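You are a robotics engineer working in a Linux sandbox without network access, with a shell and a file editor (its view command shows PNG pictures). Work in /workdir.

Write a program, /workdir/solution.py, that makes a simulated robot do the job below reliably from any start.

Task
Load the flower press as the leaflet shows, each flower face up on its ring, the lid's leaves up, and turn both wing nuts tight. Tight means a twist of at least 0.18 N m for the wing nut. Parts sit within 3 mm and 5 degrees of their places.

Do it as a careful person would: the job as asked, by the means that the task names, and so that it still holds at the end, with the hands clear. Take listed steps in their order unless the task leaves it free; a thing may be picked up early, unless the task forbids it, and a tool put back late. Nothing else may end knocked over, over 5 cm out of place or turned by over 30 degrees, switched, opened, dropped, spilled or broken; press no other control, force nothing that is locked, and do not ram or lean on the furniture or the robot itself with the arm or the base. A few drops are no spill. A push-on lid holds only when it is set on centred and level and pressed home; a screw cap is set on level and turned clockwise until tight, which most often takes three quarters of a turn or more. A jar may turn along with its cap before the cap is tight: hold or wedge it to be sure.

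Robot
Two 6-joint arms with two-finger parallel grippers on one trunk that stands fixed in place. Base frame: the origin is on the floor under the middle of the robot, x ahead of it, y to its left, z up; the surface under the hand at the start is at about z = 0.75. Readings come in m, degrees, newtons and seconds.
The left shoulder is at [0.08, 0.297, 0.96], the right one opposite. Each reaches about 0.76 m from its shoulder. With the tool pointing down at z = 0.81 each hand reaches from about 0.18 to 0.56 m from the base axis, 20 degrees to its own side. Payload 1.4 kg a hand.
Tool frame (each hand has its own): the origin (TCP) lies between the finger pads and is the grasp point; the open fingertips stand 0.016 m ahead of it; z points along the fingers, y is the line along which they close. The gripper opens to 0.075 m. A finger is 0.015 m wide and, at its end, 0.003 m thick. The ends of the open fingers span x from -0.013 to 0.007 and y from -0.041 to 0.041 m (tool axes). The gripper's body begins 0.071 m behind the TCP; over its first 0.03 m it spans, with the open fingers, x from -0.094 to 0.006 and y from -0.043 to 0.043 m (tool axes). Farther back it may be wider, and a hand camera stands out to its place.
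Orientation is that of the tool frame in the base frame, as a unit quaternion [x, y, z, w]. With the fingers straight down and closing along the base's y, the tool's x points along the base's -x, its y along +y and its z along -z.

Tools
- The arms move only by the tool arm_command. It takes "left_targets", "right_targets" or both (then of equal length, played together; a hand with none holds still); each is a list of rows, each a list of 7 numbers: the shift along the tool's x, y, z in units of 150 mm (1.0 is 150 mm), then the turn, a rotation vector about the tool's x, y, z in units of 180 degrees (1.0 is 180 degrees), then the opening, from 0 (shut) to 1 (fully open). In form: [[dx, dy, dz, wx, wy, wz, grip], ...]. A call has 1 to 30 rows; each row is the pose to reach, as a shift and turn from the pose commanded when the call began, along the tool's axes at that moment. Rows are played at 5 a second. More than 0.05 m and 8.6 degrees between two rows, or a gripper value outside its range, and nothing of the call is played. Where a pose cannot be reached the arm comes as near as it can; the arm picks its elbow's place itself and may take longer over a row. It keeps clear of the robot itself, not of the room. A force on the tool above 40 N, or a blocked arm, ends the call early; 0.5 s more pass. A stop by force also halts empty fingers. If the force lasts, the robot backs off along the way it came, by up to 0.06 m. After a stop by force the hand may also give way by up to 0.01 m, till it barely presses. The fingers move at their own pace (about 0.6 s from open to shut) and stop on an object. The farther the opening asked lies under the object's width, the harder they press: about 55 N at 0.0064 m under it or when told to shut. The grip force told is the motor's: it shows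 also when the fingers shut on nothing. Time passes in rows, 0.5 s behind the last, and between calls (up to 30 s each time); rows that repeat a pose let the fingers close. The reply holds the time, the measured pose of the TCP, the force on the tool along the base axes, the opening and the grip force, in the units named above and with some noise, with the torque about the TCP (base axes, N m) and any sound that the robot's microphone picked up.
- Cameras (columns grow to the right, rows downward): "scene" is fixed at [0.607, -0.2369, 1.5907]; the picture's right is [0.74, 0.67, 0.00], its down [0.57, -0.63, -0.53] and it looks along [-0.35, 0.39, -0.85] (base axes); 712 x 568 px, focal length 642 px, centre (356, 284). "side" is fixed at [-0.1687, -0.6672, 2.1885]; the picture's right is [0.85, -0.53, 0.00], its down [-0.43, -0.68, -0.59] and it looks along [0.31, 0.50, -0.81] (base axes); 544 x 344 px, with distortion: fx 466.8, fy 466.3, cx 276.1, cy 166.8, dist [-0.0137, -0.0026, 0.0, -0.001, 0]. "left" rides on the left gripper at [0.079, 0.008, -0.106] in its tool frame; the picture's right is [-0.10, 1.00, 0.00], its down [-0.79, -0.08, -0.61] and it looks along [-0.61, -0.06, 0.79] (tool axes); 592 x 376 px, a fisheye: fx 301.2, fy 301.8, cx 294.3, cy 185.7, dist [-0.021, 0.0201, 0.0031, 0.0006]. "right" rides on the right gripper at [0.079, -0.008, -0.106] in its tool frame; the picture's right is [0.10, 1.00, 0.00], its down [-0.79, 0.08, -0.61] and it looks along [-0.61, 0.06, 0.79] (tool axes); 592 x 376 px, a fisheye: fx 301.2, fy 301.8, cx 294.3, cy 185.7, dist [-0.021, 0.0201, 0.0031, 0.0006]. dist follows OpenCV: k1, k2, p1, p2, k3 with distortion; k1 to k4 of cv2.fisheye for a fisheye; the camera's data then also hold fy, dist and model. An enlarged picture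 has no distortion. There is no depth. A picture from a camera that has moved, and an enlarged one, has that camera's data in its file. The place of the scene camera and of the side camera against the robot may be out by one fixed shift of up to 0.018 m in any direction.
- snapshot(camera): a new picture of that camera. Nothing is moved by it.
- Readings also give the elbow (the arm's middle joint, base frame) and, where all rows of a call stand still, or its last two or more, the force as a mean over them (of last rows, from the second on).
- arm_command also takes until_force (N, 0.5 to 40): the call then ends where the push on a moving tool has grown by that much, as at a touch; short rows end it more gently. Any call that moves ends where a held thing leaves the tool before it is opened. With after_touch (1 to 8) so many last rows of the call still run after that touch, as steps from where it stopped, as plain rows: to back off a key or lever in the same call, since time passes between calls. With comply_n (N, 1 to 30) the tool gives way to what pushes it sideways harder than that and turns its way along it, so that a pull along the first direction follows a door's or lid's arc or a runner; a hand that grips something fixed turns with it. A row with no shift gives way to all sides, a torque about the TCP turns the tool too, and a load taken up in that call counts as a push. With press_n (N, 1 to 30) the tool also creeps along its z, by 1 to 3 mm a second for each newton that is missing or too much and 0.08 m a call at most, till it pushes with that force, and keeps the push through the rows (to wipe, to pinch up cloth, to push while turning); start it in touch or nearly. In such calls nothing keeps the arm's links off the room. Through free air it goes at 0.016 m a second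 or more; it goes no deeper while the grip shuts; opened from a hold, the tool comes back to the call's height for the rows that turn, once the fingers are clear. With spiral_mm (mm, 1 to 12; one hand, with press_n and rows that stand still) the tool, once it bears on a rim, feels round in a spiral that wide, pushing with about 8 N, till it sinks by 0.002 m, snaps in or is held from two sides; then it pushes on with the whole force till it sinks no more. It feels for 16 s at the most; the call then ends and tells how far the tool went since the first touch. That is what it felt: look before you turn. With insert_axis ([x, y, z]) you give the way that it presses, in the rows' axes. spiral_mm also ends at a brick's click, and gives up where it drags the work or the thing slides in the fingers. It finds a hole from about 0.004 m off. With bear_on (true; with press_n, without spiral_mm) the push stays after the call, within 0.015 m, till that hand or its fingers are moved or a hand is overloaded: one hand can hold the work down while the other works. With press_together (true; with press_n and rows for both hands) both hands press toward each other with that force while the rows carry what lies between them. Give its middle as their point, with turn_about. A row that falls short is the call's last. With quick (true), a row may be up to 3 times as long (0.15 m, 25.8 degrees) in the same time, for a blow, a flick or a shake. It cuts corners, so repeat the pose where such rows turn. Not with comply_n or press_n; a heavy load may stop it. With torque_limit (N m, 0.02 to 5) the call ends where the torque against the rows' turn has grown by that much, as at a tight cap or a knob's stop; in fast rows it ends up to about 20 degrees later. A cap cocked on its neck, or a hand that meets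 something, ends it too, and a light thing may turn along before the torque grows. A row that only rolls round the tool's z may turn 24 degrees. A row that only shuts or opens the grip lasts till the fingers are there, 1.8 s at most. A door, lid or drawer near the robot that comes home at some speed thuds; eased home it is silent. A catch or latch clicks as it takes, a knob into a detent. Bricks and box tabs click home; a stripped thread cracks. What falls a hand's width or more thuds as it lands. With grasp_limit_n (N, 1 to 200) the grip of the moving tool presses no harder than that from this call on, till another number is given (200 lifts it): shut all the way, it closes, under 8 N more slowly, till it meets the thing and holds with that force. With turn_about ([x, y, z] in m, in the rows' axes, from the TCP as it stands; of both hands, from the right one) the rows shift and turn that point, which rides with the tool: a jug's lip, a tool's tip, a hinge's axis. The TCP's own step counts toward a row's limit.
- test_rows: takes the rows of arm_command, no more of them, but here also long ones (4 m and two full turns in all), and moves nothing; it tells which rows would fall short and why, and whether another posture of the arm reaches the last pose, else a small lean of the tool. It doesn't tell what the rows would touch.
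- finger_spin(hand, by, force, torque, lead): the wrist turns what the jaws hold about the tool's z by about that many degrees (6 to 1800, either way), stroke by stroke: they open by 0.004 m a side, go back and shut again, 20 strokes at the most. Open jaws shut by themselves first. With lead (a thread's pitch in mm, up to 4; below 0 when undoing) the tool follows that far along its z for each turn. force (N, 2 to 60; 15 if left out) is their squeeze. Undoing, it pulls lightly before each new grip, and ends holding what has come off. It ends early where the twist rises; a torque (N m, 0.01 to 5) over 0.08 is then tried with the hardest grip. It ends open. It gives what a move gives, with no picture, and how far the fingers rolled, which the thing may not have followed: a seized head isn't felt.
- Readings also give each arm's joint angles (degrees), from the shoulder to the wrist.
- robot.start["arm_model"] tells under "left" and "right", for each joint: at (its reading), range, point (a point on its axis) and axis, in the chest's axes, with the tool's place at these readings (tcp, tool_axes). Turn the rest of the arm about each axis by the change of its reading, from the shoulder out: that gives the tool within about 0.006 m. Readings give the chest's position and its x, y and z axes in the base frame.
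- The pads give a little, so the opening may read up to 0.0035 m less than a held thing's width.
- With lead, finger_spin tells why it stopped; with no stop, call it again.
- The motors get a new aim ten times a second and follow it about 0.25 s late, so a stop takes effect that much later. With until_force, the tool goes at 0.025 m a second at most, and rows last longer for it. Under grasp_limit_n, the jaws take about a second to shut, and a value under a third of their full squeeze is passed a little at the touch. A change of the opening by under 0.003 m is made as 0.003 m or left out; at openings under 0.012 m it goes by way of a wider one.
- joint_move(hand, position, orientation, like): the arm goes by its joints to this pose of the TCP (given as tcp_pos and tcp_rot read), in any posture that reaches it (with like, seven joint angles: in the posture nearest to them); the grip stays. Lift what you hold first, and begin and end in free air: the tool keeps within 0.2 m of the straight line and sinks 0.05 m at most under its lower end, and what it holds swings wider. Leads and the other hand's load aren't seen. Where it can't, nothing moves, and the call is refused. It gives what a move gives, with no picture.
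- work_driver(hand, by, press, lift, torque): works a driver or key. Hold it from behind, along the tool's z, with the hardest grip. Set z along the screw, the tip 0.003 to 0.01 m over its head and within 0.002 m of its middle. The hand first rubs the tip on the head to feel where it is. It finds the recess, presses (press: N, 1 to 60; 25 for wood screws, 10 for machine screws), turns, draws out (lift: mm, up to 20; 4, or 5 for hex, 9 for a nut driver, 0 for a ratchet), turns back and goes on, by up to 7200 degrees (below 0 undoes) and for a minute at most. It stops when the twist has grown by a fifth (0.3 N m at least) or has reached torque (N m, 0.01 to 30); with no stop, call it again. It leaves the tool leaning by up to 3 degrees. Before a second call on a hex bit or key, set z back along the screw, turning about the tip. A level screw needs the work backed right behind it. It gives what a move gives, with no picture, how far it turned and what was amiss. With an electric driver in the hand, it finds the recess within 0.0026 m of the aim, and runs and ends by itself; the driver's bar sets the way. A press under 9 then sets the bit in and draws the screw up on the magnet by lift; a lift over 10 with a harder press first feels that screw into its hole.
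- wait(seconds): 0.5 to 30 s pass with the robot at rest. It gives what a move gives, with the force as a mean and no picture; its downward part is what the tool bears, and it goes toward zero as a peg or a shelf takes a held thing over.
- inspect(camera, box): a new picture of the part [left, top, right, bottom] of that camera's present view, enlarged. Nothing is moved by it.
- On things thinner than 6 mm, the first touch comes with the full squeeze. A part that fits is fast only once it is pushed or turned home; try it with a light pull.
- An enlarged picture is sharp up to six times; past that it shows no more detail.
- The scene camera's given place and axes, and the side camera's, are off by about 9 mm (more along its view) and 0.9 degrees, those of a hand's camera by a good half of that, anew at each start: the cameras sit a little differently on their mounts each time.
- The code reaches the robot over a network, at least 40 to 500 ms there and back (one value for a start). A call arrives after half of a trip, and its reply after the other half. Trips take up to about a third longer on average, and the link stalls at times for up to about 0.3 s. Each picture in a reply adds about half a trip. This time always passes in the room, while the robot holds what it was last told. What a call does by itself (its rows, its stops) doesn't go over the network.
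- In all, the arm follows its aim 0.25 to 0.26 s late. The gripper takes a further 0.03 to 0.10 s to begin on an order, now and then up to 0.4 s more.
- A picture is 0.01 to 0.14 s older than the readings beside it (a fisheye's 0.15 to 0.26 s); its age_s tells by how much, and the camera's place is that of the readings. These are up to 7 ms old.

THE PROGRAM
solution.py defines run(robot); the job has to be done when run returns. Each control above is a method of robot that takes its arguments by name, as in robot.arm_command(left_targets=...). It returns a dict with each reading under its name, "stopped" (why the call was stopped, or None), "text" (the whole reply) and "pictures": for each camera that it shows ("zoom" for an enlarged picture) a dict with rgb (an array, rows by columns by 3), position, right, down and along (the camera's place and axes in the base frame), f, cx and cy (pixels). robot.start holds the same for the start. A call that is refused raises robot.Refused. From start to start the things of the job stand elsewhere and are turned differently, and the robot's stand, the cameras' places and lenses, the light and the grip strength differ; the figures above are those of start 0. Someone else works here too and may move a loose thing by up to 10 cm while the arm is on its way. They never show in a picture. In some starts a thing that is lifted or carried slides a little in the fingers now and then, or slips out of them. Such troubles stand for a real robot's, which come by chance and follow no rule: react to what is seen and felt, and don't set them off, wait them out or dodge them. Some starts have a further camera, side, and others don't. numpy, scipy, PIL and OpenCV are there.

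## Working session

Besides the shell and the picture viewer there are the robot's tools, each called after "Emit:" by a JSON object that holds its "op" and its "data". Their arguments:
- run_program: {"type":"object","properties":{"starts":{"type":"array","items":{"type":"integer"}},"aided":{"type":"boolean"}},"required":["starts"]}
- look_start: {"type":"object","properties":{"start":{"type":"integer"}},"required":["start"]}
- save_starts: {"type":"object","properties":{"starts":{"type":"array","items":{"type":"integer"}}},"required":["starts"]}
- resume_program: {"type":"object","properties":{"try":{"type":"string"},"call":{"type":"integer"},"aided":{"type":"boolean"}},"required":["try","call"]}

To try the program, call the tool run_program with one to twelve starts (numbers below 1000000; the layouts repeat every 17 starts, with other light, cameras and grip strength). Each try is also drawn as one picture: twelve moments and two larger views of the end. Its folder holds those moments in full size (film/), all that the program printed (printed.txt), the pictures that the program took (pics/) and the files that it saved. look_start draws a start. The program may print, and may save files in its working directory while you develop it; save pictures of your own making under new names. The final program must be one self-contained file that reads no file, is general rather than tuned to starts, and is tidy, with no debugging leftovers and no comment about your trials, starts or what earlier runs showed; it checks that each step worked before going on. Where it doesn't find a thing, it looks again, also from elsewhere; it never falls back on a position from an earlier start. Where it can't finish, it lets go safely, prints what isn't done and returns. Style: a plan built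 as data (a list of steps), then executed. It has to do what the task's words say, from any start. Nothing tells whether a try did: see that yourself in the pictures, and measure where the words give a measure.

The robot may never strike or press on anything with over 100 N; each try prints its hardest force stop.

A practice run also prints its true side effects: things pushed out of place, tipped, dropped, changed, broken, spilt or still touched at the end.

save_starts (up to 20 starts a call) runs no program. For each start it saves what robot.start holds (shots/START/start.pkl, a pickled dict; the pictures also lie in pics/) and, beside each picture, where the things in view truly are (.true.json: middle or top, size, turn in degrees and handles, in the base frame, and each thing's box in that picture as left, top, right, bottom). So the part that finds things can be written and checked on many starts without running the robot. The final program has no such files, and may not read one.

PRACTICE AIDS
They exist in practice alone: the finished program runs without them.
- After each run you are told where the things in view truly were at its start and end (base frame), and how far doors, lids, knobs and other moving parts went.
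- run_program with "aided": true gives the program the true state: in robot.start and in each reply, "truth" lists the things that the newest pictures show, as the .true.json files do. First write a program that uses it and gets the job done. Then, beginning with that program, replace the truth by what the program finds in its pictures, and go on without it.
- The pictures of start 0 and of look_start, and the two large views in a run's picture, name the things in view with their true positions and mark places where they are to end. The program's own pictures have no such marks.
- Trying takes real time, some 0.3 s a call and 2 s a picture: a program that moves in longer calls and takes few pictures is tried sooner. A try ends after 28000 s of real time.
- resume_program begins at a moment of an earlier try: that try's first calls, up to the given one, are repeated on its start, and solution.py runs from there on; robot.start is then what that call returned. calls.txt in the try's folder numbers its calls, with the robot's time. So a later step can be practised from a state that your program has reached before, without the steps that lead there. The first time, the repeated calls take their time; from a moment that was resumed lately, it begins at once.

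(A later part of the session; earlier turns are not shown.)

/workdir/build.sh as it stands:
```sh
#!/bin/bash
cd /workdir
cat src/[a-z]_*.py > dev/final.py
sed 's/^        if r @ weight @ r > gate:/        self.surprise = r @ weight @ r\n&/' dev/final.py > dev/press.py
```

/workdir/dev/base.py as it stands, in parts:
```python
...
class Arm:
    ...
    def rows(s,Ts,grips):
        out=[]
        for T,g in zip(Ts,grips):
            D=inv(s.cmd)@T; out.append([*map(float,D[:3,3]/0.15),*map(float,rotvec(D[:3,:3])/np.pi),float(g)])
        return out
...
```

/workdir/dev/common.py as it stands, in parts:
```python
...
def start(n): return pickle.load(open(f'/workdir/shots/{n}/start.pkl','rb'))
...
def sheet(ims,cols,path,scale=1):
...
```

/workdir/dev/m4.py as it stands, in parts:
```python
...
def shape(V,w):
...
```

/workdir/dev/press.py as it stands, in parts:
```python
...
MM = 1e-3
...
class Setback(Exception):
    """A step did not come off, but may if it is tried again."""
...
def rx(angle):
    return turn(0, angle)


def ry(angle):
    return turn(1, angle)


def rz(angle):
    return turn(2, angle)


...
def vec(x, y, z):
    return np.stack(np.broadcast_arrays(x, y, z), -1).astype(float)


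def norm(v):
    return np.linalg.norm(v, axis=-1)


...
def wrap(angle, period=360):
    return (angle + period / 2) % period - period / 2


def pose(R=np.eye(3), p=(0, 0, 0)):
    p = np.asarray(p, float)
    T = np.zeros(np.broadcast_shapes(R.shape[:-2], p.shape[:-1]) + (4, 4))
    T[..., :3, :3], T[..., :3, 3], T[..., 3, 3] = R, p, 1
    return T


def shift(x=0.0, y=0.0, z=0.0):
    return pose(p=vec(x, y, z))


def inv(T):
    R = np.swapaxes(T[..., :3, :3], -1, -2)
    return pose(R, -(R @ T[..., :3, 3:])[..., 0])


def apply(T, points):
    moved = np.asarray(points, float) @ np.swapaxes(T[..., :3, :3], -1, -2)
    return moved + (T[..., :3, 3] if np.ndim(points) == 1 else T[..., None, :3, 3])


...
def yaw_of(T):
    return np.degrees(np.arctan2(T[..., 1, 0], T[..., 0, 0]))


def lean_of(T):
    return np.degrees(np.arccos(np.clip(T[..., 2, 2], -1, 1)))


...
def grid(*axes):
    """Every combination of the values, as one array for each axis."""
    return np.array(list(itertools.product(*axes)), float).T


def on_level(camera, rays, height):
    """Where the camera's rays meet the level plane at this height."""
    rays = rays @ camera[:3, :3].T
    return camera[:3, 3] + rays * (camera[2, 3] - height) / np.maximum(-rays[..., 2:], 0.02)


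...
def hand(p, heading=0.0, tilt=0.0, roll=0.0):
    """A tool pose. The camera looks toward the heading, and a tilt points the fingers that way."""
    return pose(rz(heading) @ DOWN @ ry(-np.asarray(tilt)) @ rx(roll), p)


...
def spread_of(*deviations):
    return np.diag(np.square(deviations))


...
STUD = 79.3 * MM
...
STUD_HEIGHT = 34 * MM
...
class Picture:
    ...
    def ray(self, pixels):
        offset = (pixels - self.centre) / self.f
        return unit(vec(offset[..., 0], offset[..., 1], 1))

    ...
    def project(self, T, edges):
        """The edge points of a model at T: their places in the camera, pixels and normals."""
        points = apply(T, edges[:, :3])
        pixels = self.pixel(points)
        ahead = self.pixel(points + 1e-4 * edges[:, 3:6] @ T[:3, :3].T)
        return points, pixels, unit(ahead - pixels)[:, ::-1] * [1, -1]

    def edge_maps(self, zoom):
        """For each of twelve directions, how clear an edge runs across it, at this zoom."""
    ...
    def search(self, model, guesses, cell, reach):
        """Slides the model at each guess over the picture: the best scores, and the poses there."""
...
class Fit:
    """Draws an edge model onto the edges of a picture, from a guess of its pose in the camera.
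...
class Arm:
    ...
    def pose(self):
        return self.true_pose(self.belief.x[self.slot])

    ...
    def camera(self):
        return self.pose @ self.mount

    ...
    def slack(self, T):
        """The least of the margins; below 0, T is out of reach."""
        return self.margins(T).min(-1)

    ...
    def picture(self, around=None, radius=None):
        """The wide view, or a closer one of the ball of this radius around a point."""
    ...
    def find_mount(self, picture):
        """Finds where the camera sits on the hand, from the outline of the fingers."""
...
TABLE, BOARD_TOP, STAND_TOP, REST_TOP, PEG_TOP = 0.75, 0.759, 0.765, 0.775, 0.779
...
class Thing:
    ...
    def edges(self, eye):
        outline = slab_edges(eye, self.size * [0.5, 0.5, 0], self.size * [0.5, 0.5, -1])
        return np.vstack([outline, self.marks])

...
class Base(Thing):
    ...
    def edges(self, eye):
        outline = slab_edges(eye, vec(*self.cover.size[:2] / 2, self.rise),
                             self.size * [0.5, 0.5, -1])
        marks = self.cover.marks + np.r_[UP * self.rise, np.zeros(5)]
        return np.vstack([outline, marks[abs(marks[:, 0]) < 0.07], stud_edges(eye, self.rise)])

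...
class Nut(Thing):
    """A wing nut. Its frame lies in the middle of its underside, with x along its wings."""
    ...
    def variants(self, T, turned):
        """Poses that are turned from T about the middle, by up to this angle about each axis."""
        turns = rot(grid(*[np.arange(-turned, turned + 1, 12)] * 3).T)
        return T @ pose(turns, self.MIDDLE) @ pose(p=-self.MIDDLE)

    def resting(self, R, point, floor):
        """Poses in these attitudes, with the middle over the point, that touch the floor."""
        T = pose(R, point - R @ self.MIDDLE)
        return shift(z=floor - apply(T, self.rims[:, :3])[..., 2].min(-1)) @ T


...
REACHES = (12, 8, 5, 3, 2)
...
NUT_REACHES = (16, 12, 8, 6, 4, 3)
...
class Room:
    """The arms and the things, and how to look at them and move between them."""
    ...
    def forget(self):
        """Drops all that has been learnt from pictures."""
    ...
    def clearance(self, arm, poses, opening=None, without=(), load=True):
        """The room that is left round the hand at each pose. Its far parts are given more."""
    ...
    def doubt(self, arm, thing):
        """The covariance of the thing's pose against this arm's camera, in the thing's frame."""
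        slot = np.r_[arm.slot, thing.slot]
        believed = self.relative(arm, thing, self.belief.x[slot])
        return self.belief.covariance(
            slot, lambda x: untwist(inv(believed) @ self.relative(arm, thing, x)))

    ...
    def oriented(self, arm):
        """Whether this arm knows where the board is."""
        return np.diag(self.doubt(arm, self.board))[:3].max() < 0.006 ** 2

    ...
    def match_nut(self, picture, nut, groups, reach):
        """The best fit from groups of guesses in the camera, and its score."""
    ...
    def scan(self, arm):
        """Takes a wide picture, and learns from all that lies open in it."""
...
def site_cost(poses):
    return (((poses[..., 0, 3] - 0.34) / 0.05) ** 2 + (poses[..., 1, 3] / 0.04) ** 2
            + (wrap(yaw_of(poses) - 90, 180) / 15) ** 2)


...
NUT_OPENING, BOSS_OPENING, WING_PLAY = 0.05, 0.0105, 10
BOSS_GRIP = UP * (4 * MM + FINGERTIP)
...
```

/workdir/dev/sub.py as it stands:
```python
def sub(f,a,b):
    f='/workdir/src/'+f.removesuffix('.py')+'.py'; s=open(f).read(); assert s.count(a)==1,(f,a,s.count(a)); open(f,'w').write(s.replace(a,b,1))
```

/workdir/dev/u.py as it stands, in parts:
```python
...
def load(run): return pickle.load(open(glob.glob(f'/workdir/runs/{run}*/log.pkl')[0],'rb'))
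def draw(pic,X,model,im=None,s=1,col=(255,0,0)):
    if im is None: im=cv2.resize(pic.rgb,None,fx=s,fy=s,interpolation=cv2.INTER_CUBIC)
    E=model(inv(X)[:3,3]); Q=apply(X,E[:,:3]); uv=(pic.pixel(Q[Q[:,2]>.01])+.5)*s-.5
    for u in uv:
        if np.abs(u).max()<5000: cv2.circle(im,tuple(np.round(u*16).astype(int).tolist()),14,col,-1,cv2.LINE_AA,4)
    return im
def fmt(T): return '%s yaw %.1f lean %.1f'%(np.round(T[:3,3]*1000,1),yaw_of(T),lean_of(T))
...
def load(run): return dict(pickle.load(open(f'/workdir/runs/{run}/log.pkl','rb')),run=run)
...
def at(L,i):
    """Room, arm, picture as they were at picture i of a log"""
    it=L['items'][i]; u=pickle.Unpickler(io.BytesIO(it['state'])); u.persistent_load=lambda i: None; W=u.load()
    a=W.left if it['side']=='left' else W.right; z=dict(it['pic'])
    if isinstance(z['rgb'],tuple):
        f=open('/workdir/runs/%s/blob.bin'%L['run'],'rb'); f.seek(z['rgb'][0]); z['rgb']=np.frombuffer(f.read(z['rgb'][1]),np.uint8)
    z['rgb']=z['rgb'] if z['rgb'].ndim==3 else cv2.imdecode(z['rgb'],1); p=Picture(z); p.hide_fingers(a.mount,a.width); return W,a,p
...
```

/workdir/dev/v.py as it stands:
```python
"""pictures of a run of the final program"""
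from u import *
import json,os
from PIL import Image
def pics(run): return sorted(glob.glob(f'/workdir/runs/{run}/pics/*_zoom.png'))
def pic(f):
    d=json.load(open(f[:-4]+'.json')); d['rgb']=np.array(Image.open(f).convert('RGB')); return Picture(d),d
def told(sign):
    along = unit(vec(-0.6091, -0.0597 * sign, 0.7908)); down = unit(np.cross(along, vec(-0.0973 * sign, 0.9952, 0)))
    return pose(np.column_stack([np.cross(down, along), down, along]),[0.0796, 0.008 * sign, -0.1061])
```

```bash
cd /workdir/dev && cat >> v.py <<'E'
class Rep:
    """feeds saved pictures to a Room"""
    class Refused(Exception): pass
    def __init__(s,n): s.start=common.start(n)
    def inspect(s,camera,box): return dict(pictures=dict(zoom=s.next))
def feed(W,a,f):
    p,d=pic(f); W.robot.next=d
    R=np.column_stack([d['right'],d['down'],d['along']]); u,_,vt=np.linalg.svd(R)
    a.reading=pose(u@vt,d['position'])@inv(a.told_mount)
E
cat > t54.py <<'E'
from v import *
F=pics('041_start111'); ims=[]
W=Room(Rep(111)); a=W.left
_f=Room.fit
def fit(s,arm,picture,thing,guess=None,**k):
    f=_f(s,arm,picture,thing,guess,**k)
    if thing is s.board:
        print('   board match %.2f seen %.2f'%(f.match,f.seen),fmt(arm.camera@f.pose)); im=draw(picture,f.pose,thing.edges)
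        if guess is not None: im=draw(picture,guess,thing.edges,im,col=(0,255,0))
        ims.append(im)
    return f
Room.fit=fit
for f in F[:11]:
    feed(W,a,f); W.scan(a); print(os.path.basename(f),a.mount is a.told_mount,W.oriented(a),fmt(W.board.pose),np.sqrt(np.diag(W.doubt(a,W.board)))[:3]*1000)
sheet(ims[:9],3,'/workdir/v/a.png',.75)
E
python t54.py
```

```text
004_zoom.png True False [410.  50. 759.] yaw 0.0 lean 0.0 [ 81.7  100.47   7.65]
006_zoom.png True False [410.  50. 759.] yaw 0.0 lean 0.0 [ 82.75 100.2    6.28]
   board match 0.90 seen 0.34 [353.3 233.6 759.6] yaw -2.5 lean 4.5
009_zoom.png False False [365.3 219.7 759. ] yaw -1.1 lean 0.0 [1.3  6.92 0.96]
   board match 0.47 seen 0.42 [366.8 199.1 764.8] yaw -0.9 lean 2.2
012_zoom.png False False [365.3 219.7 759. ] yaw -1.1 lean 0.0 [13.65  8.99  4.65]
014_zoom.png False False [365.3 219.7 759. ] yaw -1.1 lean 0.0 [16.83  9.44  5.88]
   board match 0.53 seen 0.45 [366.  205.3 759.9] yaw -1.2 lean 2.1
020_zoom.png False False [365.3 219.7 759. ] yaw -1.1 lean 0.0 [10.3   7.95  3.05]
   board match 0.50 seen 0.41 [360.4 250.8 754.8] yaw -2.1 lean 2.5
022_zoom.png False False [365.3 219.7 759. ] yaw -1.1 lean 0.0 [13.96  8.92  4.34]
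   board match 0.65 seen 0.38 [365.5 213.5 759.7] yaw -0.9 lean 0.9
025_zoom.png False False [365.3 219.7 759. ] yaw -1.1 lean 0.0 [8.32 7.65 2.75]
   board match 0.50 seen 0.43 [365.4 196.5 765.7] yaw -0.8 lean 1.8
027_zoom.png False False [365.3 219.7 759. ] yaw -1.1 lean 0.0 [13.72  8.9   4.63]
030_zoom.png False False [365.3 219.7 759. ] yaw -1.1 lean 0.0 [16.75  9.42  5.88]
   board match 0.52 seen 0.44 [367.2 209.4 760.8] yaw -1.2 lean 2.9
035_zoom.png False False [365.3 219.7 759. ] yaw -1.1 lean 0.0 [10.29  8.02  3.04]
```

View /workdir/v/a.png

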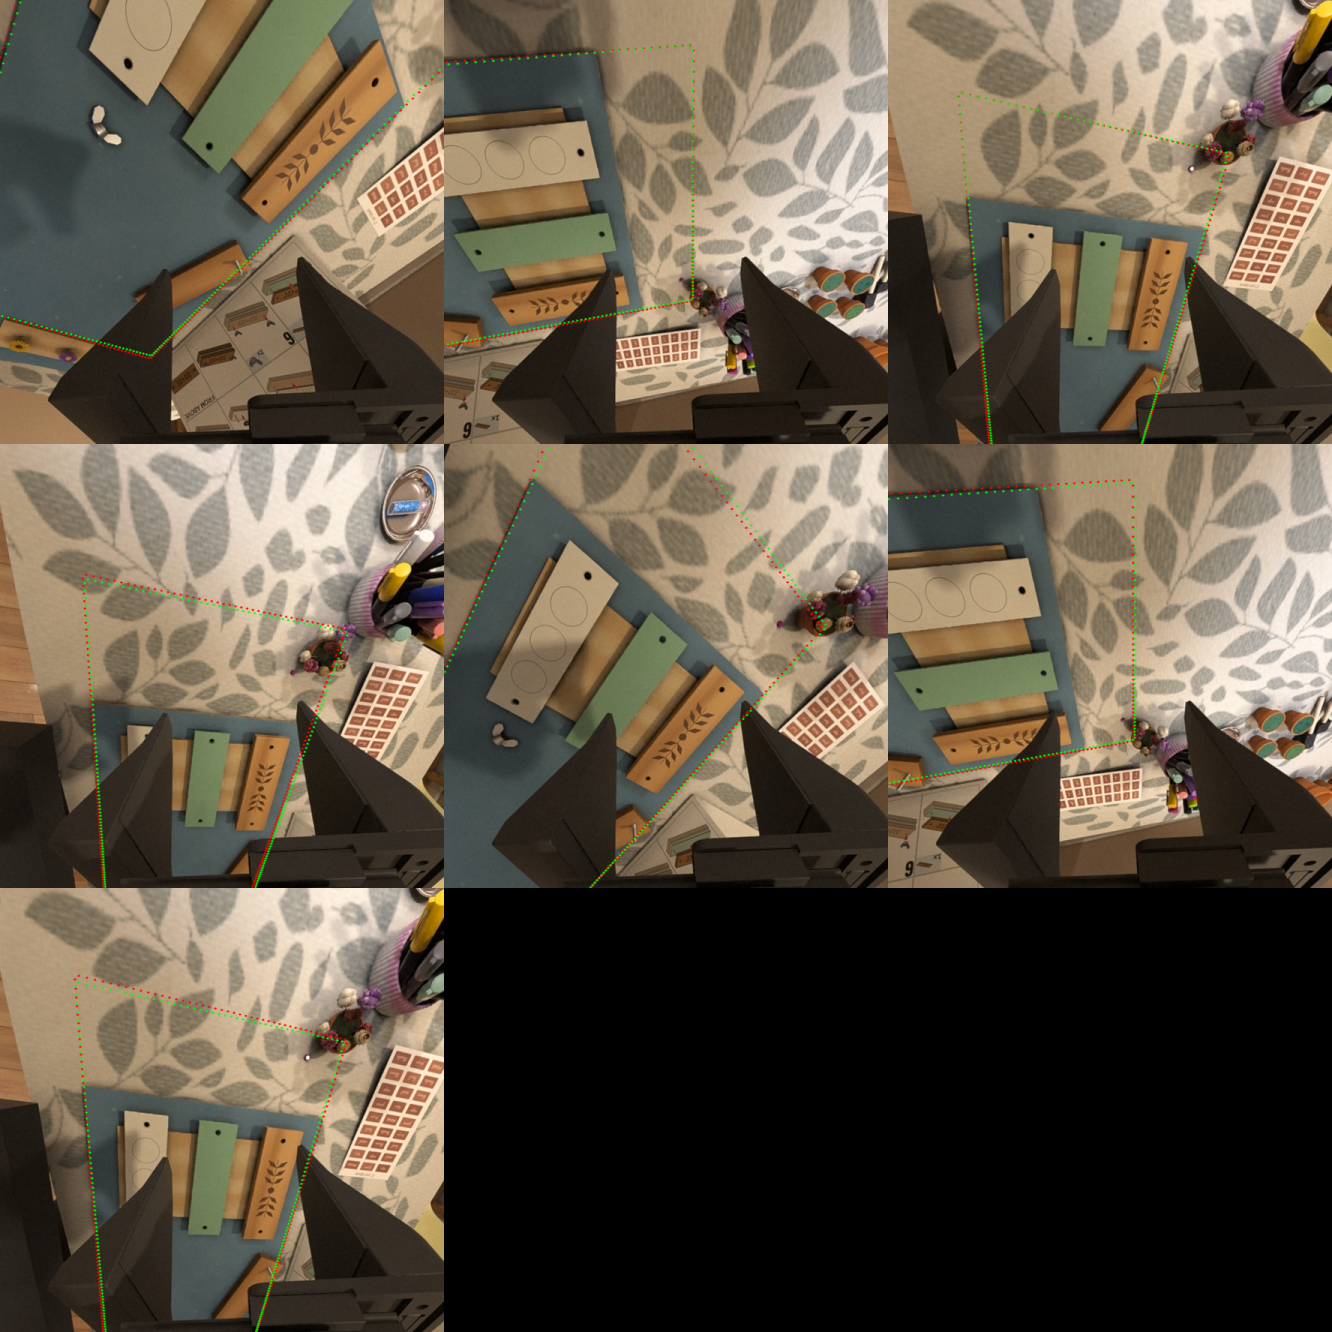

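```bash
cd /workdir && python - <<'E'
import sys; sys.path.insert(0,'dev')
from sub import sub
sub('c_arm','''        guess = picture.search(lambda eye: edges, inv(self.told_mount)[None], 0.6 * MM, 0.02)[1][0]
        fit = Fit(picture, lambda eye: edges, guess, spread_of(*[0.005] * 3, *[0.23] * 3),
                  (20, 12, 8, 5, 3, 2))
''','''        across, along = MM * np.arange(-10, 11, 5), MM * np.arange(-20, 21, 4)
        guesses = shift(*grid(across, across, along)) @ inv(self.told_mount)
        scores, guesses = picture.search(lambda eye: edges, guesses, 0.6 * MM, 0.004)
        fit = max((Fit(picture, lambda eye: edges, guess, spread_of(*[0.005] * 3, *[0.23] * 3),
                       REACHES) for guess in guesses[np.argsort(-scores)[:3]]),
                  key=lambda fit: fit.match)
''')
E
grep -n "^REACHES\|^NEARBY" src/*; ./build.sh; cd dev; cat > t55.py <<'E'
from v import *
import sys
# first wide picture of each arm in the runs of the final program and the logged ones
_F=Fit.__init__; last=[]
def F(s,*a,**k): _F(s,*a,**k); last.append(s.match)
Fit.__init__=F
W=Room(Rep(111)); rows=[]
for d in sorted(glob.glob('/workdir/runs/04[01]_*')+glob.glob('/workdir/runs/038_*')):
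    seen={1:0,-1:0}; out=[]
    for f in pics(os.path.basename(d))[:14]:
        p,j=pic(f)
        if abs(j['cy']-390)>25 or j['f']>350: continue
        sign=1 if j['position'][1]>0.1 else -1 if j['position'][1]<-.05 else 0
        if not sign or seen[sign]>=1: continue
        seen[sign]+=1; a=W.left if sign>0 else W.right; a.mount=a.told_mount; last.clear(); t0=time.time(); a.width=.075
        a.find_mount(p); out.append('%s %s %s %.1fs'%(a.side[0],np.round(last,2),((inv(a.told_mount)@a.mount)[:3,3]*1000).round(0),time.time()-t0))
    print(os.path.basename(d),*out,sep=' | ',flush=True)
E
python t55.py
```

```text
src/f_room.py:4:REACHES = (12, 8, 5, 3, 2)
src/f_room.py:5:NEARBY = MM * np.array([[0, 0], [3, 3], [-3, 3], [3, -3], [-3, -3]])
038_start73 | l [1. 1. 1.] [2. 5. 1.] 1.8s | r [1. 1. 1.] [ 1. -1. -4.] 0.6s
038_start80 | l [0.96 0.96 0.96] [ 1.  1. -1.] 0.5s | r [0.98 0.98 0.98] [1. 2. 4.] 0.5s
038_start83 | l [1. 1. 1.] [ 1.  6. -3.] 0.6s | r [1. 1. 1.] [-1.  3. -4.] 0.5s
038_start84 | l [1. 1. 1.] [-6.  2. -0.] 0.6s | r [1. 1. 1.] [-0.  0. -2.] 0.6s
038_start85 | l [0.98 0.99 0.99] [ 2.  2. -7.] 0.6s | r [0.99 0.99 0.99] [ 3. -1. 14.] 0.8s
038_start86 | l [1. 1. 1.] [-7.  2. -9.] 0.8s | r [1. 1. 1.] [-3. -3.  7.] 0.8s
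040_start100 | l [1. 1. 1.] [6. 6. 7.] 0.8s | r [1. 1. 1.] [ 1. -2. -0.] 0.8s
040_start89 | l [1. 1. 1.] [ 2. -4.  7.] 0.6s | r [1. 1. 1.] [ 2. -4. -6.] 0.5s
040_start90 | l [1. 1. 1.] [-5.  1.  6.] 0.6s | r [1. 1. 1.] [-1.  7.  5.] 0.6s
040_start91 | l [1. 1. 1.] [-1.  2.  3.] 0.6s | r [1. 1. 1.] [ 2. -3.  6.] 0.5s
040_start92 | l [1. 1. 1.] [ 5.  5. -5.] 0.5s | r [1. 1. 1.] [4. 1. 2.] 0.5s
040_start93 | l [1. 1. 1.] [-1.  3. -7.] 0.6s | r [1. 1. 1.] [1. 3. 5.] 0.5s
040_start94 | l [1. 1. 1.] [ 2. -6.  9.] 0.6s | r [1. 1. 1.] [ 2. -0. -3.] 0.5s
040_start95 | l [1. 1. 1.] [2. 7. 6.] 0.6s | r [1. 1. 1.] [ 1. -4.  3.] 0.6s
040_start96 | l [0.99 0.99 0.99] [ 3. -0.  7.] 0.6s | r [1. 1. 1.] [ 4. -5. -1.] 0.5s
040_start97 | l [1. 1. 1.] [ 5. -6.  4.] 0.5s | r [1.   1.   0.99] [5. 1. 5.] 0.5s
040_start98 | l [1. 1. 1.] [3. 2. 6.] 0.9s | r [1. 1. 1.] [ 3. -5.  5.] 0.6s
040_start99 | l [1. 1. 1.] [ 9. -3.  2.] 0.7s | r [1. 1. 1.] [ 1.  0. -5.] 0.7s
041_start102 | l [1. 1. 1.] [ 3.  3. 13.] 0.8s | r [1. 1. 1.] [-2.  3. -2.] 0.6s
041_start103 | l [1. 1. 1.] [ 3.  3. -8.] 0.5s | r [1. 1. 1.] [-5. -2.  6.] 1.0s
041_start104 | l [0.96 0.96 0.96] [-1. -1.  5.] 0.7s | r [1. 1. 1.] [-2.  5.  4.] 0.5s
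041_start105 | l [1. 1. 1.] [-1.  5. -8.] 0.7s | r [1. 1. 1.] [ 1. -1.  5.] 0.5s
041_start106 | l [0.99 0.99 0.99] [-2. -2.  5.] 0.5s | r [1. 1. 1.] [ 3.  7. -4.] 0.7s
041_start107 | l [1. 1. 1.] [ 2.  6. -5.] 0.7s | r [1. 1. 1.] [-2. -0.  3.] 0.6s
041_start108 | l [1. 1. 1.] [ 3.  0. -0.] 1.3s | r [1. 1. 1.] [-2.  6.  3.] 0.8s
041_start109 | l [0.99 0.99 0.99] [-2.  2. -9.] 0.8s | r [1. 1. 1.] [-0.  0.  1.] 0.6s
041_start110 | l [1. 1. 1.] [-4.  0. -7.] 0.6s | r [1. 1. 1.] [ 7.  1. -7.] 0.6s
041_start111 | l [1. 1. 1.] [-7.  2. 10.] 0.6s
041_start113 | l [0.99 0.99 0.99] [3. 2. 6.] 0.5s | r [1. 1. 1.] [ 2. -1. -9.] 0.5s
041_start117 | l [1. 1. 1.] [ 3.  1. -2.] 0.5s | r [1. 1. 1.] [-5.  0.  2.] 0.5s
```

```bash
cd /workdir/dev && cat > t56.py <<'E'
from v import *
import hook
def count(room,arm,point):
    ahead = point - arm.shoulder[:3, 3]
    headings = np.degrees(np.arctan2(ahead[1], ahead[0])) + np.arange(150, -151, -5)
    tools = hand(point, headings)
    clear = room.clearance(arm, tools, NUT_OPENING, [room.base, *room.nuts,*room.arms], load=False) > 0
    sl=arm.slack(tools)>5; free=clear&sl
    runs = ndimage.label(free)[0]
    return free.sum(), np.bincount(runs[free]).max() if free.any() else 0, sl.sum()
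for run in ('040_start100','040_start92','040_start89'):
    L=load(run); W,a,p=at(L,len(L['items'])-1); print(run,fmt(W.board.pose))
    for arm in W.arms:
        print(arm.side)
        for y in (0.02,0.05,0.08,0.11,0.14):
            print('  y',y,' '.join('%d:%d/%d/%d'%(x*1000,*count(W,arm,vec(x,y*arm.sign,0.775+STUD_HEIGHT)+BOSS_GRIP)) for x in (.26,.275,.29,.305,.32,.35,.38,.41,.44)))
E
python t56.py; rm -f trace.txt blob.bin
```

```text
040_start100 [450.7 111.8 758.9] yaw 4.3 lean 0.0
left
  y 0.02 260:35/35/48 275:39/39/48 290:48/48/48 305:48/48/48 320:48/48/48 350:48/48/48 380:48/48/48 410:48/48/48 440:47/47/47
  y 0.05 260:36/36/48 275:39/39/48 290:48/48/48 305:48/48/48 320:48/48/48 350:48/48/48 380:48/48/48 410:48/48/48 440:48/48/48
  y 0.08 260:37/37/48 275:40/40/48 290:48/48/48 305:48/48/48 320:48/48/48 350:48/48/48 380:48/48/48 410:48/48/48 440:48/48/48
  y 0.11 260:37/37/48 275:41/41/48 290:48/48/48 305:48/48/48 320:48/48/48 350:48/48/48 380:48/48/48 410:48/48/48 440:48/48/48
  y 0.14 260:39/39/49 275:43/43/49 290:48/48/48 305:48/48/48 320:48/48/48 350:48/48/48 380:48/48/48 410:48/48/48 440:48/48/48
right
  y 0.02 260:35/35/48 275:39/39/48 290:48/48/48 305:48/48/48 320:48/48/48 350:48/48/48 380:48/48/48 410:47/47/47 440:47/47/47
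  y 0.05 260:36/36/48 275:39/39/48 290:48/48/48 305:48/48/48 320:48/48/48 350:48/48/48 380:48/48/48 410:48/48/48 440:47/47/47
  y 0.08 260:37/37/48 275:40/40/48 290:48/48/48 305:48/48/48 320:48/48/48 350:48/48/48 380:48/48/48 410:48/48/48 440:47/47/47
  y 0.11 260:37/37/48 275:41/41/48 290:48/48/48 305:48/48/48 320:48/48/48 350:48/48/48 380:48/48/48 410:48/48/48 440:47/47/47
  y 0.14 260:38/38/49 275:42/42/48 290:48/48/48 305:48/48/48 320:48/48/48 350:48/48/48 380:48/48/48 410:48/48/48 440:47/47/47
040_start92 [466.3  39.6 758.9] yaw 0.1 lean 0.0
left
  y 0.02 260:36/36/48 275:40/40/48 290:48/48/48 305:48/48/48 320:48/48/48 350:48/48/48 380:48/48/48 410:48/48/48 440:41/21/41
  y 0.05 260:37/37/48 275:40/40/48 290:48/48/48 305:48/48/48 320:48/48/48 350:48/48/48 380:48/48/48 410:48/48/48 440:48/48/48
  y 0.08 260:38/38/48 275:41/41/48 290:48/48/48 305:48/48/48 320:48/48/48 350:48/48/48 380:48/48/48 410:48/48/48 440:48/48/48
  y 0.11 260:38/38/48 275:42/42/48 290:48/48/48 305:48/48/48 320:48/48/48 350:48/48/48 380:48/48/48 410:48/48/48 440:48/48/48
  y 0.14 260:39/39/48 275:43/43/48 290:48/48/48 305:48/48/48 320:48/48/48 350:48/48/48 380:48/48/48 410:48/48/48 440:48/48/48
right
  y 0.02 260:36/36/48 275:40/40/48 290:48/48/48 305:48/48/48 320:47/47/47 350:47/47/47 380:47/47/47 410:47/47/47 440:47/47/47
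  y 0.05 260:37/37/48 275:40/40/48 290:48/48/48 305:48/48/48 320:48/48/48 350:47/47/47 380:47/47/47 410:47/47/47 440:47/47/47
  y 0.08 260:38/38/48 275:41/41/48 290:48/48/48 305:48/48/48 320:48/48/48 350:48/48/48 380:47/47/47 410:47/47/47 440:47/47/47
  y 0.11 260:38/38/49 275:42/42/49 290:48/48/48 305:48/48/48 320:48/48/48 350:48/48/48 380:47/47/47 410:47/47/47 440:47/47/47
  y 0.14 260:39/39/49 275:43/43/49 290:49/49/49 305:49/49/49 320:48/48/48 350:48/48/48 380:47/47/47 410:47/47/47 440:47/47/47
040_start89 [467.2  56.7 758.9] yaw 0.8 lean 0.0
left
  y 0.02 260:35/35/48 275:39/39/48 290:48/48/48 305:48/48/48 320:48/48/48 350:47/47/47 380:47/47/47 410:47/47/47 440:47/47/47
  y 0.05 260:36/36/48 275:39/39/48 290:48/48/48 305:48/48/48 320:48/48/48 350:48/48/48 380:47/47/47 410:47/47/47 440:47/47/47
  y 0.08 260:37/37/48 275:40/40/48 290:48/48/48 305:48/48/48 320:48/48/48 350:48/48/48 380:48/48/48 410:47/47/47 440:47/47/47
  y 0.11 260:38/38/49 275:41/41/48 290:48/48/48 305:48/48/48 320:48/48/48 350:48/48/48 380:48/48/48 410:48/48/48 440:47/47/47
  y 0.14 260:39/39/49 275:43/43/49 290:48/48/48 305:48/48/48 320:48/48/48 350:48/48/48 380:48/48/48 410:48/48/48 440:48/48/48
right
  y 0.02 260:36/36/48 275:40/40/48 290:48/48/48 305:48/48/48 320:48/48/48 350:48/48/48 380:48/48/48 410:48/48/48 440:48/48/48
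  y 0.05 260:37/37/48 275:40/40/48 290:48/48/48 305:48/48/48 320:48/48/48 350:48/48/48 380:48/48/48 410:48/48/48 440:48/48/48
  y 0.08 260:38/38/48 275:41/41/48 290:48/48/48 305:48/48/48 320:48/48/48 350:48/48/48 380:48/48/48 410:48/48/48 440:48/48/48
  y 0.11 260:38/38/48 275:42/42/48 290:48/48/48 305:48/48/48 320:48/48/48 350:48/48/48 380:48/48/48 410:48/48/48 440:48/48/48
  y 0.14 260:39/39/48 275:43/43/48 290:48/48/48 305:48/48/48 320:48/48/48 350:48/48/48 380:48/48/48 410:48/48/48 440:48/48/48
```

```bash
cd /workdir && python - <<'E'
import sys; sys.path.insert(0,'dev')
from sub import sub
sub('c_arm','if fit.match > 0.87:','if fit.match > 0.9:')
sub('i_steps','''def site_cost(poses):
    return (((poses[..., 0, 3] - 0.34) / 0.05) ** 2 + (poses[..., 1, 3] / 0.04) ** 2
            + (wrap(yaw_of(poses) - 90, 180) / 15) ** 2)
''','''def site_cost(poses):
    """How awkward it is for the hands to turn over the studs of a press at these poses."""
    studs = apply(poses, vec([-STUD, STUD], 0, 0))
    cramped = np.maximum(0, abs(studs[..., 0] - 0.36) - 0.055).max(-1)
    return (((poses[..., 0, 3] - 0.345) / 0.05) ** 2 + (poses[..., 1, 3] / 0.04) ** 2
            + (wrap(yaw_of(poses) - 90, 180) / 15) ** 2 + (cramped / 0.007) ** 2)
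''')
sub('g_sight','''        for across, along, heading in ((0, 0.28, -75), (0, 0.36, -75), (0, 0.22, -40),
                                       (-0.05, 0.3, 0), (0, 0.42, -90)):
''','''        for across, along, heading in self.end_views:
''')
sub('g_sight','''        else:
            raise Setback(f"the {arm.side} hand does not find the board")
''','''        else:
            self.forget()
            raise Setback(f"the {arm.side} hand does not find the board")
''')
sub('f_room','''        self.leads, self.blanks = [], []
        self.prior''','''        self.leads, self.blanks = [], []
        self.end_views = collections.deque([(0, 0.28, -75), (0, 0.36, -75), (0, 0.42, -90),
                                            (-0.05, 0.3, 0), (0, 0.28, -40)])
        self.prior''')
sub('f_room','''        """Drops all that has been learnt from pictures."""
''','''        """Drops all that has been learnt from pictures. The next survey begins from elsewhere."""
        self.end_views.rotate(-1)
''')
sub('a_geometry','import contextlib\n','import collections\nimport contextlib\n')
E
./build.sh; cd dev; cat > t57.py <<'E'
from v import *
import sys
run=sys.argv[1]; P=np.array(eval(sys.argv[2])); ims=[]
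for f in pics(run):
    j=json.load(open(f[:-4]+'.json')); R=np.column_stack([j['right'],j['down'],j['along']]); q=(P-j['position'])@R
    u=j['f']*q[:2]/q[2]+[j['cx'],j['cy']]
    if j['f']>700 and norm(q)<.26 and norm(u-296)<j['f']/q[2]*.045: print(os.path.basename(f),'d %.0f f %.0f'%(norm(q)*1000,j['f']),u.round()); p,_=pic(f); im=p.rgb.copy(); cv2.putText(im,os.path.basename(f)[:3],(5,25),0,.9,(255,0,0),2); ims.append(im)
sheet(ims[:16],4,'/workdir/v/a.png',.56)
E
python t57.py 041_start113 "[.597,.043,.759]"
```

```text
027_zoom.png d 187 f 969 [353. 311.]
030_zoom.png d 190 f 994 [357. 310.]
224_zoom.png d 194 f 978 [450. 376.]
227_zoom.png d 199 f 979 [370. 413.]
433_zoom.png d 193 f 1002 [345. 291.]
436_zoom.png d 188 f 992 [347. 281.]
593_zoom.png d 157 f 964 [378. 300.]
597_zoom.png d 190 f 1002 [378. 237.]
599_zoom.png d 189 f 991 [385. 253.]
601_zoom.png d 148 f 944 [324. 373.]
605_zoom.png d 199 f 999 [331. 271.]
607_zoom.png d 180 f 1192 [313. 312.]
612_zoom.png d 164 f 1206 [370. 222.]
```

View /workdir/v/a.png

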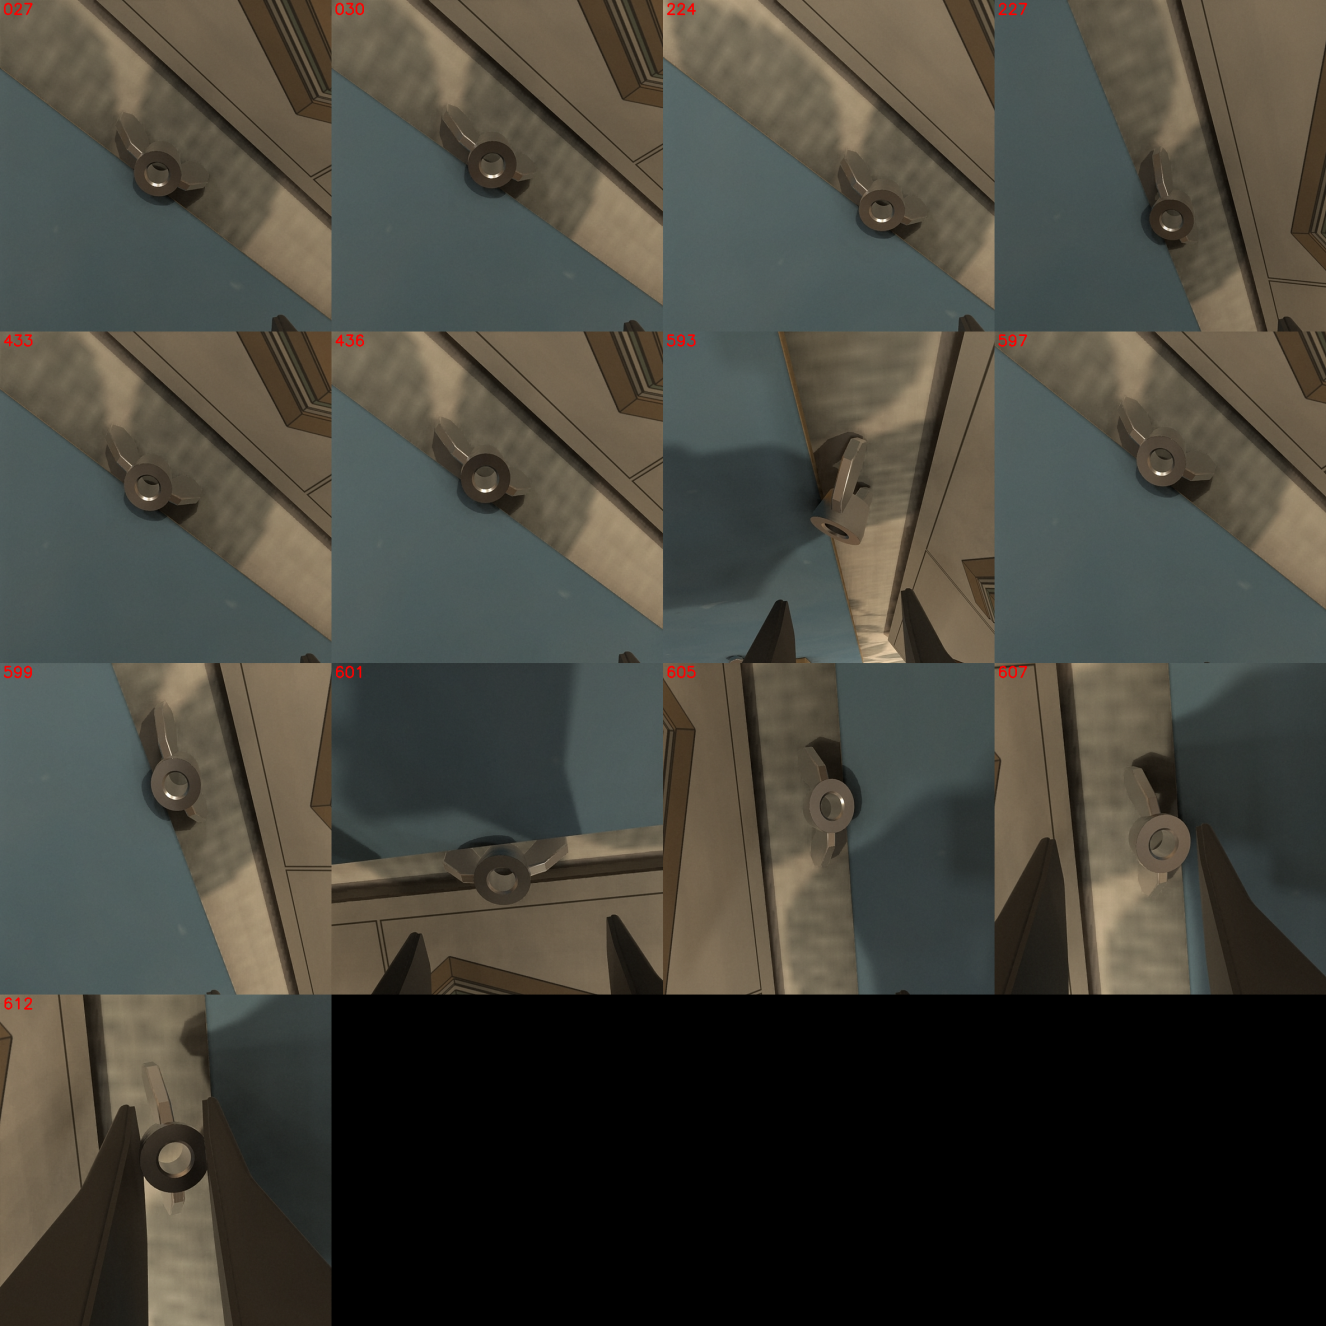

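```bash
cd /workdir/dev; cat > t58.py <<'E'
from v import *
import sys,multiprocessing as mp
cv2.setNumThreads(1)
W=Room(Rep(113)); nut=W.nuts[0]
def job(n):
    p,j=pic('/workdir/runs/041_start113/pics/%03d_zoom.png'%n); R=np.column_stack([j['right'],j['down'],j['along']]); u,_,vt=np.linalg.svd(R); C=pose(u@vt,j['position'])
    point=on_level(C,p.ray(np.array([296.,296])),BOARD_TOP+.002); floor=TABLE
    yaws, tilts, rolls = grid(range(0, 360, 10), (90, 120, 140, 160), range(-30, 31, 15))
    attitudes = ((rz(np.arange(0, 360, 6)) @ rx(Nut.LYING), 2), (rz(np.arange(0, 180, 6)), 3),(rz(yaws) @ ry(rolls) @ rx(tilts), 6))
    groups = [(inv(C) @ nut.resting(R, point, floor), count) for R, count in attitudes]
    fit,score=W.match_nut(p,nut,groups,.027); s0=score
    again = W.match_nut(p, nut, [(nut.variants(fit.pose, 24), 6)], 0.006)
    fit, score = max((fit, score), again, key=lambda found: found[1])
    print(n,'%.2f %.2f match %.2f'%(s0,score,fit.match),(apply(C@fit.pose,Nut.MIDDLE)*1000).round(),fmt(C@fit.pose),flush=True)
    return draw(p,fit.pose,nut.edges)[130:480,120:470]
with mp.Pool(2) as P: ims=P.map(job,[27,30,224,227,433,436,597,599,605],1)
sheet(ims,3,'/workdir/v/a.png',1.1)
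E
OMP_NUM_THREADS=1 python t58.py
```

```text
27 0.45 0.45 match 0.48 [593.  54. 757.] [588.5  54.3 765.9] yaw 22.7 lean 150.5
30 0.46 0.50 match 0.50 [595.  57. 755.] [590.2  56.4 763.8] yaw 54.3 lean 151.3
224 0.43 0.45 match 0.32 [590.  55. 767.] [587.8  56.5 776.6] yaw 34.5 lean 164.7
227 0.44 0.44 match 0.39 [589.  62. 772.] [582.8  61.3 779.7] yaw 51.4 lean 141.7
433 0.42 0.50 match 0.43 [594.  57. 757.] [588.9  56.2 765.8] yaw 28.3 lean 151.5
436 0.50 0.53 match 0.43 [595.  56. 755.] [590.3  56.3 763.4] yaw 48.5 lean 151.1
597 0.43 0.46 match 0.48 [593.  55. 757.] [587.9  54.9 765.3] yaw 34.1 lean 151.4
599 0.49 0.51 match 0.48 [587.  49. 755.] [585.1  54.2 763.3] yaw 78.3 lean 146.7
605 0.42 0.52 match 0.47 [603.  38. 758.] [601.4  40.4 767.1] yaw 107.5 lean 163.2
```

View /workdir/v/a.png

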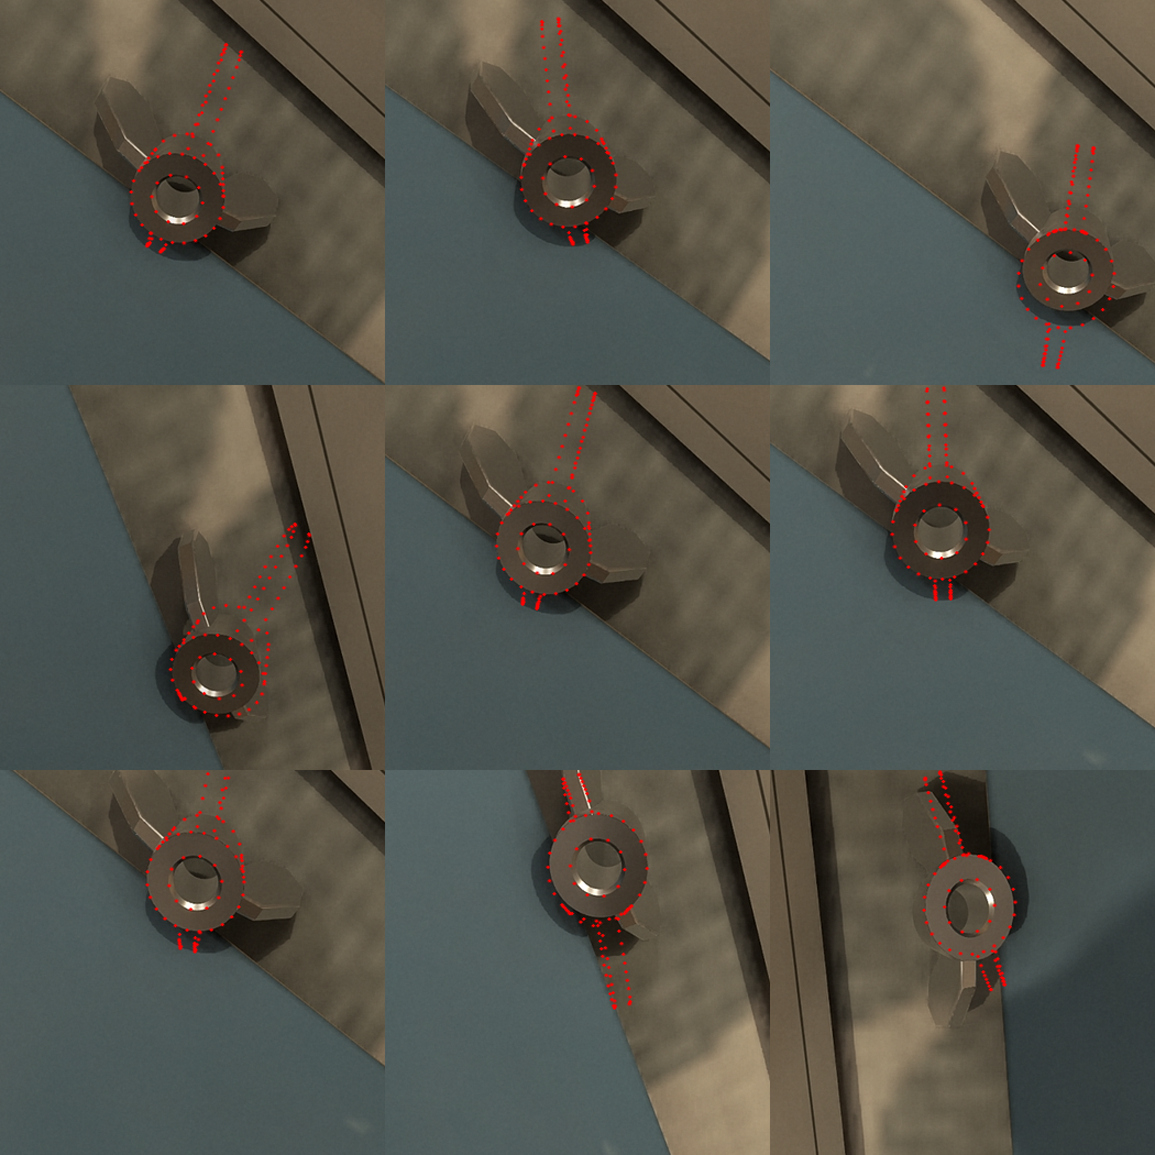

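```bash
cd /workdir/dev; cat > t59.py <<'E'
from v import *
import sys,multiprocessing as mp
cv2.setNumThreads(1)
W=Room(Rep(113)); nut=W.nuts[0]
FIRST={27:([588.5,54.3,765.9],),}
def scores(p,T,maps,zoom):
    E=nut.edges(inv(T)[:3,3]); pts,px,n=p.project(T,E)
    bins=np.round(np.arctan2(n[:,1],n[:,0])*12/np.pi).astype(int)%12; c=np.int32((px+.5)*zoom); c=np.clip(c,1,maps.shape[1]-2)
    V=np.array([maps[bins,c[:,1]+dy,c[:,0]+dx] for dx in(-1,0,1) for dy in (-1,0,1)])
    w=1/(((n@n.T)**8).mean(1)+.03); wing=norm(E[:,:2])>7.5*MM
    w2=np.sqrt(w)
    return np.array([(V@w).max()/w.sum(),(V@w2).max()/w2.sum(),V.mean(1).max(),V[V.mean(1).argmax()][wing].mean() if wing.any() else 0])
def job(n):
    p,j=pic('/workdir/runs/041_start113/pics/%03d_zoom.png'%n); R=np.column_stack([j['right'],j['down'],j['along']]); u,_,vt=np.linalg.svd(R); C=pose(u@vt,j['position'])
    point=on_level(C,p.ray(np.array([296.,296])),BOARD_TOP+.002); floor=TABLE
    yaws, tilts, rolls = grid(range(0, 360, 10), (140, 160), (-15,0,15))
    g=inv(C) @ nut.resting(rz(yaws) @ ry(rolls) @ rx(tilts), point, floor)
    sc,po=p.search(nut.edges,g,.6*MM,.027); T0=Fit(p,nut.edges,po[sc.argmax()],spread_of(*[0.003] * 3, *[8] * 3),NUT_REACHES,0).pose
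    zoom=T0[2,3]/(.3*MM*p.f); maps=p.edge_maps(zoom); rows=[]
    for k in range(0,180,15):
        f=Fit(p,nut.edges,T0@pose(rz(k)),spread_of(*[0.003] * 3, *[8] * 3),NUT_REACHES,0); rows.append((scores(p,f.pose,maps,zoom),f.match,yaw_of(C@f.pose),lean_of(C@f.pose),f.pose))
    out='%d\n'%n
    for k in range(4):
        r=max(rows,key=lambda r:r[0][k]); out+='   by %d: %s match %.2f y %.0f l %.0f\n'%(k,r[0],*r[1:4])
    r=min(rows,key=lambda r:abs(wrap(r[2]-94,180))+abs(r[3]-143)); out+='   true: %s match %.2f y %.0f l %.0f'%(r[0],*r[1:4]); print(out,flush=True)
    return draw(p,r[4],nut.edges)[130:480,120:470]
with mp.Pool(2) as P: ims=P.map(job,[27,30,224,227,433,436,597,599,605],1)
sheet(ims,3,'/workdir/v/a.png',1.1)
E
OMP_NUM_THREADS=1 python t59.py
```

```text
30
   by 0: [0.47 0.37 0.28 0.01] match 0.34 y 1 l 152
   by 1: [0.38 0.38 0.37 0.17] match 0.43 y -69 l 153
   by 2: [0.38 0.38 0.37 0.17] match 0.43 y -69 l 153
   by 3: [0.38 0.38 0.37 0.17] match 0.43 y -69 l 153
   true: [0.41 0.37 0.34 0.17] match 0.44 y -86 l 164
27
   by 0: [0.48 0.49 0.49 0.44] match 0.79 y -82 l 151
   by 1: [0.48 0.49 0.49 0.44] match 0.79 y -82 l 151
   by 2: [0.48 0.49 0.49 0.44] match 0.79 y -82 l 151
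   by 3: [0.48 0.49 0.49 0.44] match 0.79 y -82 l 151
   true: [0.48 0.49 0.49 0.44] match 0.79 y -82 l 151
224
   by 0: [0.36 0.34 0.31 0.19] match 0.36 y 73 l 162
   by 1: [0.32 0.34 0.35 0.28] match 0.40 y -71 l 161
   by 2: [0.32 0.34 0.35 0.28] match 0.40 y -71 l 161
   by 3: [0.32 0.34 0.35 0.28] match 0.40 y -71 l 161
   true: [0.34 0.32 0.32 0.25] match 0.40 y 88 l 158
227
   by 0: [0.53 0.47 0.41 0.3 ] match 0.46 y -105 l 159
   by 1: [0.53 0.47 0.41 0.3 ] match 0.46 y -105 l 159
   by 2: [0.53 0.47 0.41 0.3 ] match 0.46 y -105 l 159
   by 3: [0.53 0.47 0.41 0.3 ] match 0.46 y -105 l 159
   true: [0.39 0.36 0.34 0.13] match 0.37 y -86 l 156
436
   by 0: [0.48 0.38 0.28 0.04] match 0.31 y 2 l 152
   by 1: [0.41 0.4  0.39 0.16] match 0.43 y -77 l 151
   by 2: [0.41 0.4  0.39 0.16] match 0.43 y -77 l 151
   by 3: [0.35 0.34 0.34 0.2 ] match 0.41 y -91 l 152
   true: [0.35 0.34 0.34 0.2 ] match 0.41 y -91 l 152
433
   by 0: [0.48 0.38 0.29 0.  ] match 0.41 y 25 l 151
   by 1: [0.47 0.48 0.48 0.42] match 0.80 y -82 l 151
   by 2: [0.47 0.48 0.48 0.42] match 0.80 y -82 l 151
   by 3: [0.47 0.48 0.48 0.42] match 0.80 y -82 l 151
   true: [0.47 0.48 0.48 0.42] match 0.80 y -82 l 151
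599
   by 0: [0.47 0.44 0.42 0.21] match 0.42 y -116 l 153
   by 1: [0.47 0.44 0.42 0.21] match 0.42 y -116 l 153
   by 2: [0.43 0.43 0.42 0.24] match 0.42 y -89 l 162
   by 3: [0.43 0.43 0.42 0.24] match 0.42 y -89 l 162
   true: [0.43 0.43 0.42 0.24] match 0.42 y -89 l 162
597
   by 0: [0.48 0.49 0.49 0.46] match 0.78 y -83 l 150
   by 1: [0.48 0.49 0.49 0.46] match 0.78 y -83 l 150
   by 2: [0.48 0.49 0.49 0.46] match 0.78 y -83 l 150
   by 3: [0.48 0.49 0.49 0.46] match 0.78 y -83 l 150
   true: [0.48 0.49 0.49 0.46] match 0.78 y -83 l 150
605
   by 0: [0.5  0.46 0.43 0.27] match 0.44 y 76 l 163
   by 1: [0.5  0.46 0.43 0.27] match 0.44 y 76 l 163
   by 2: [0.5  0.46 0.43 0.27] match 0.44 y 76 l 163
   by 3: [0.5  0.46 0.43 0.27] match 0.44 y 76 l 163
   true: [0.36 0.36 0.36 0.15] match 0.39 y 100 l 158
```

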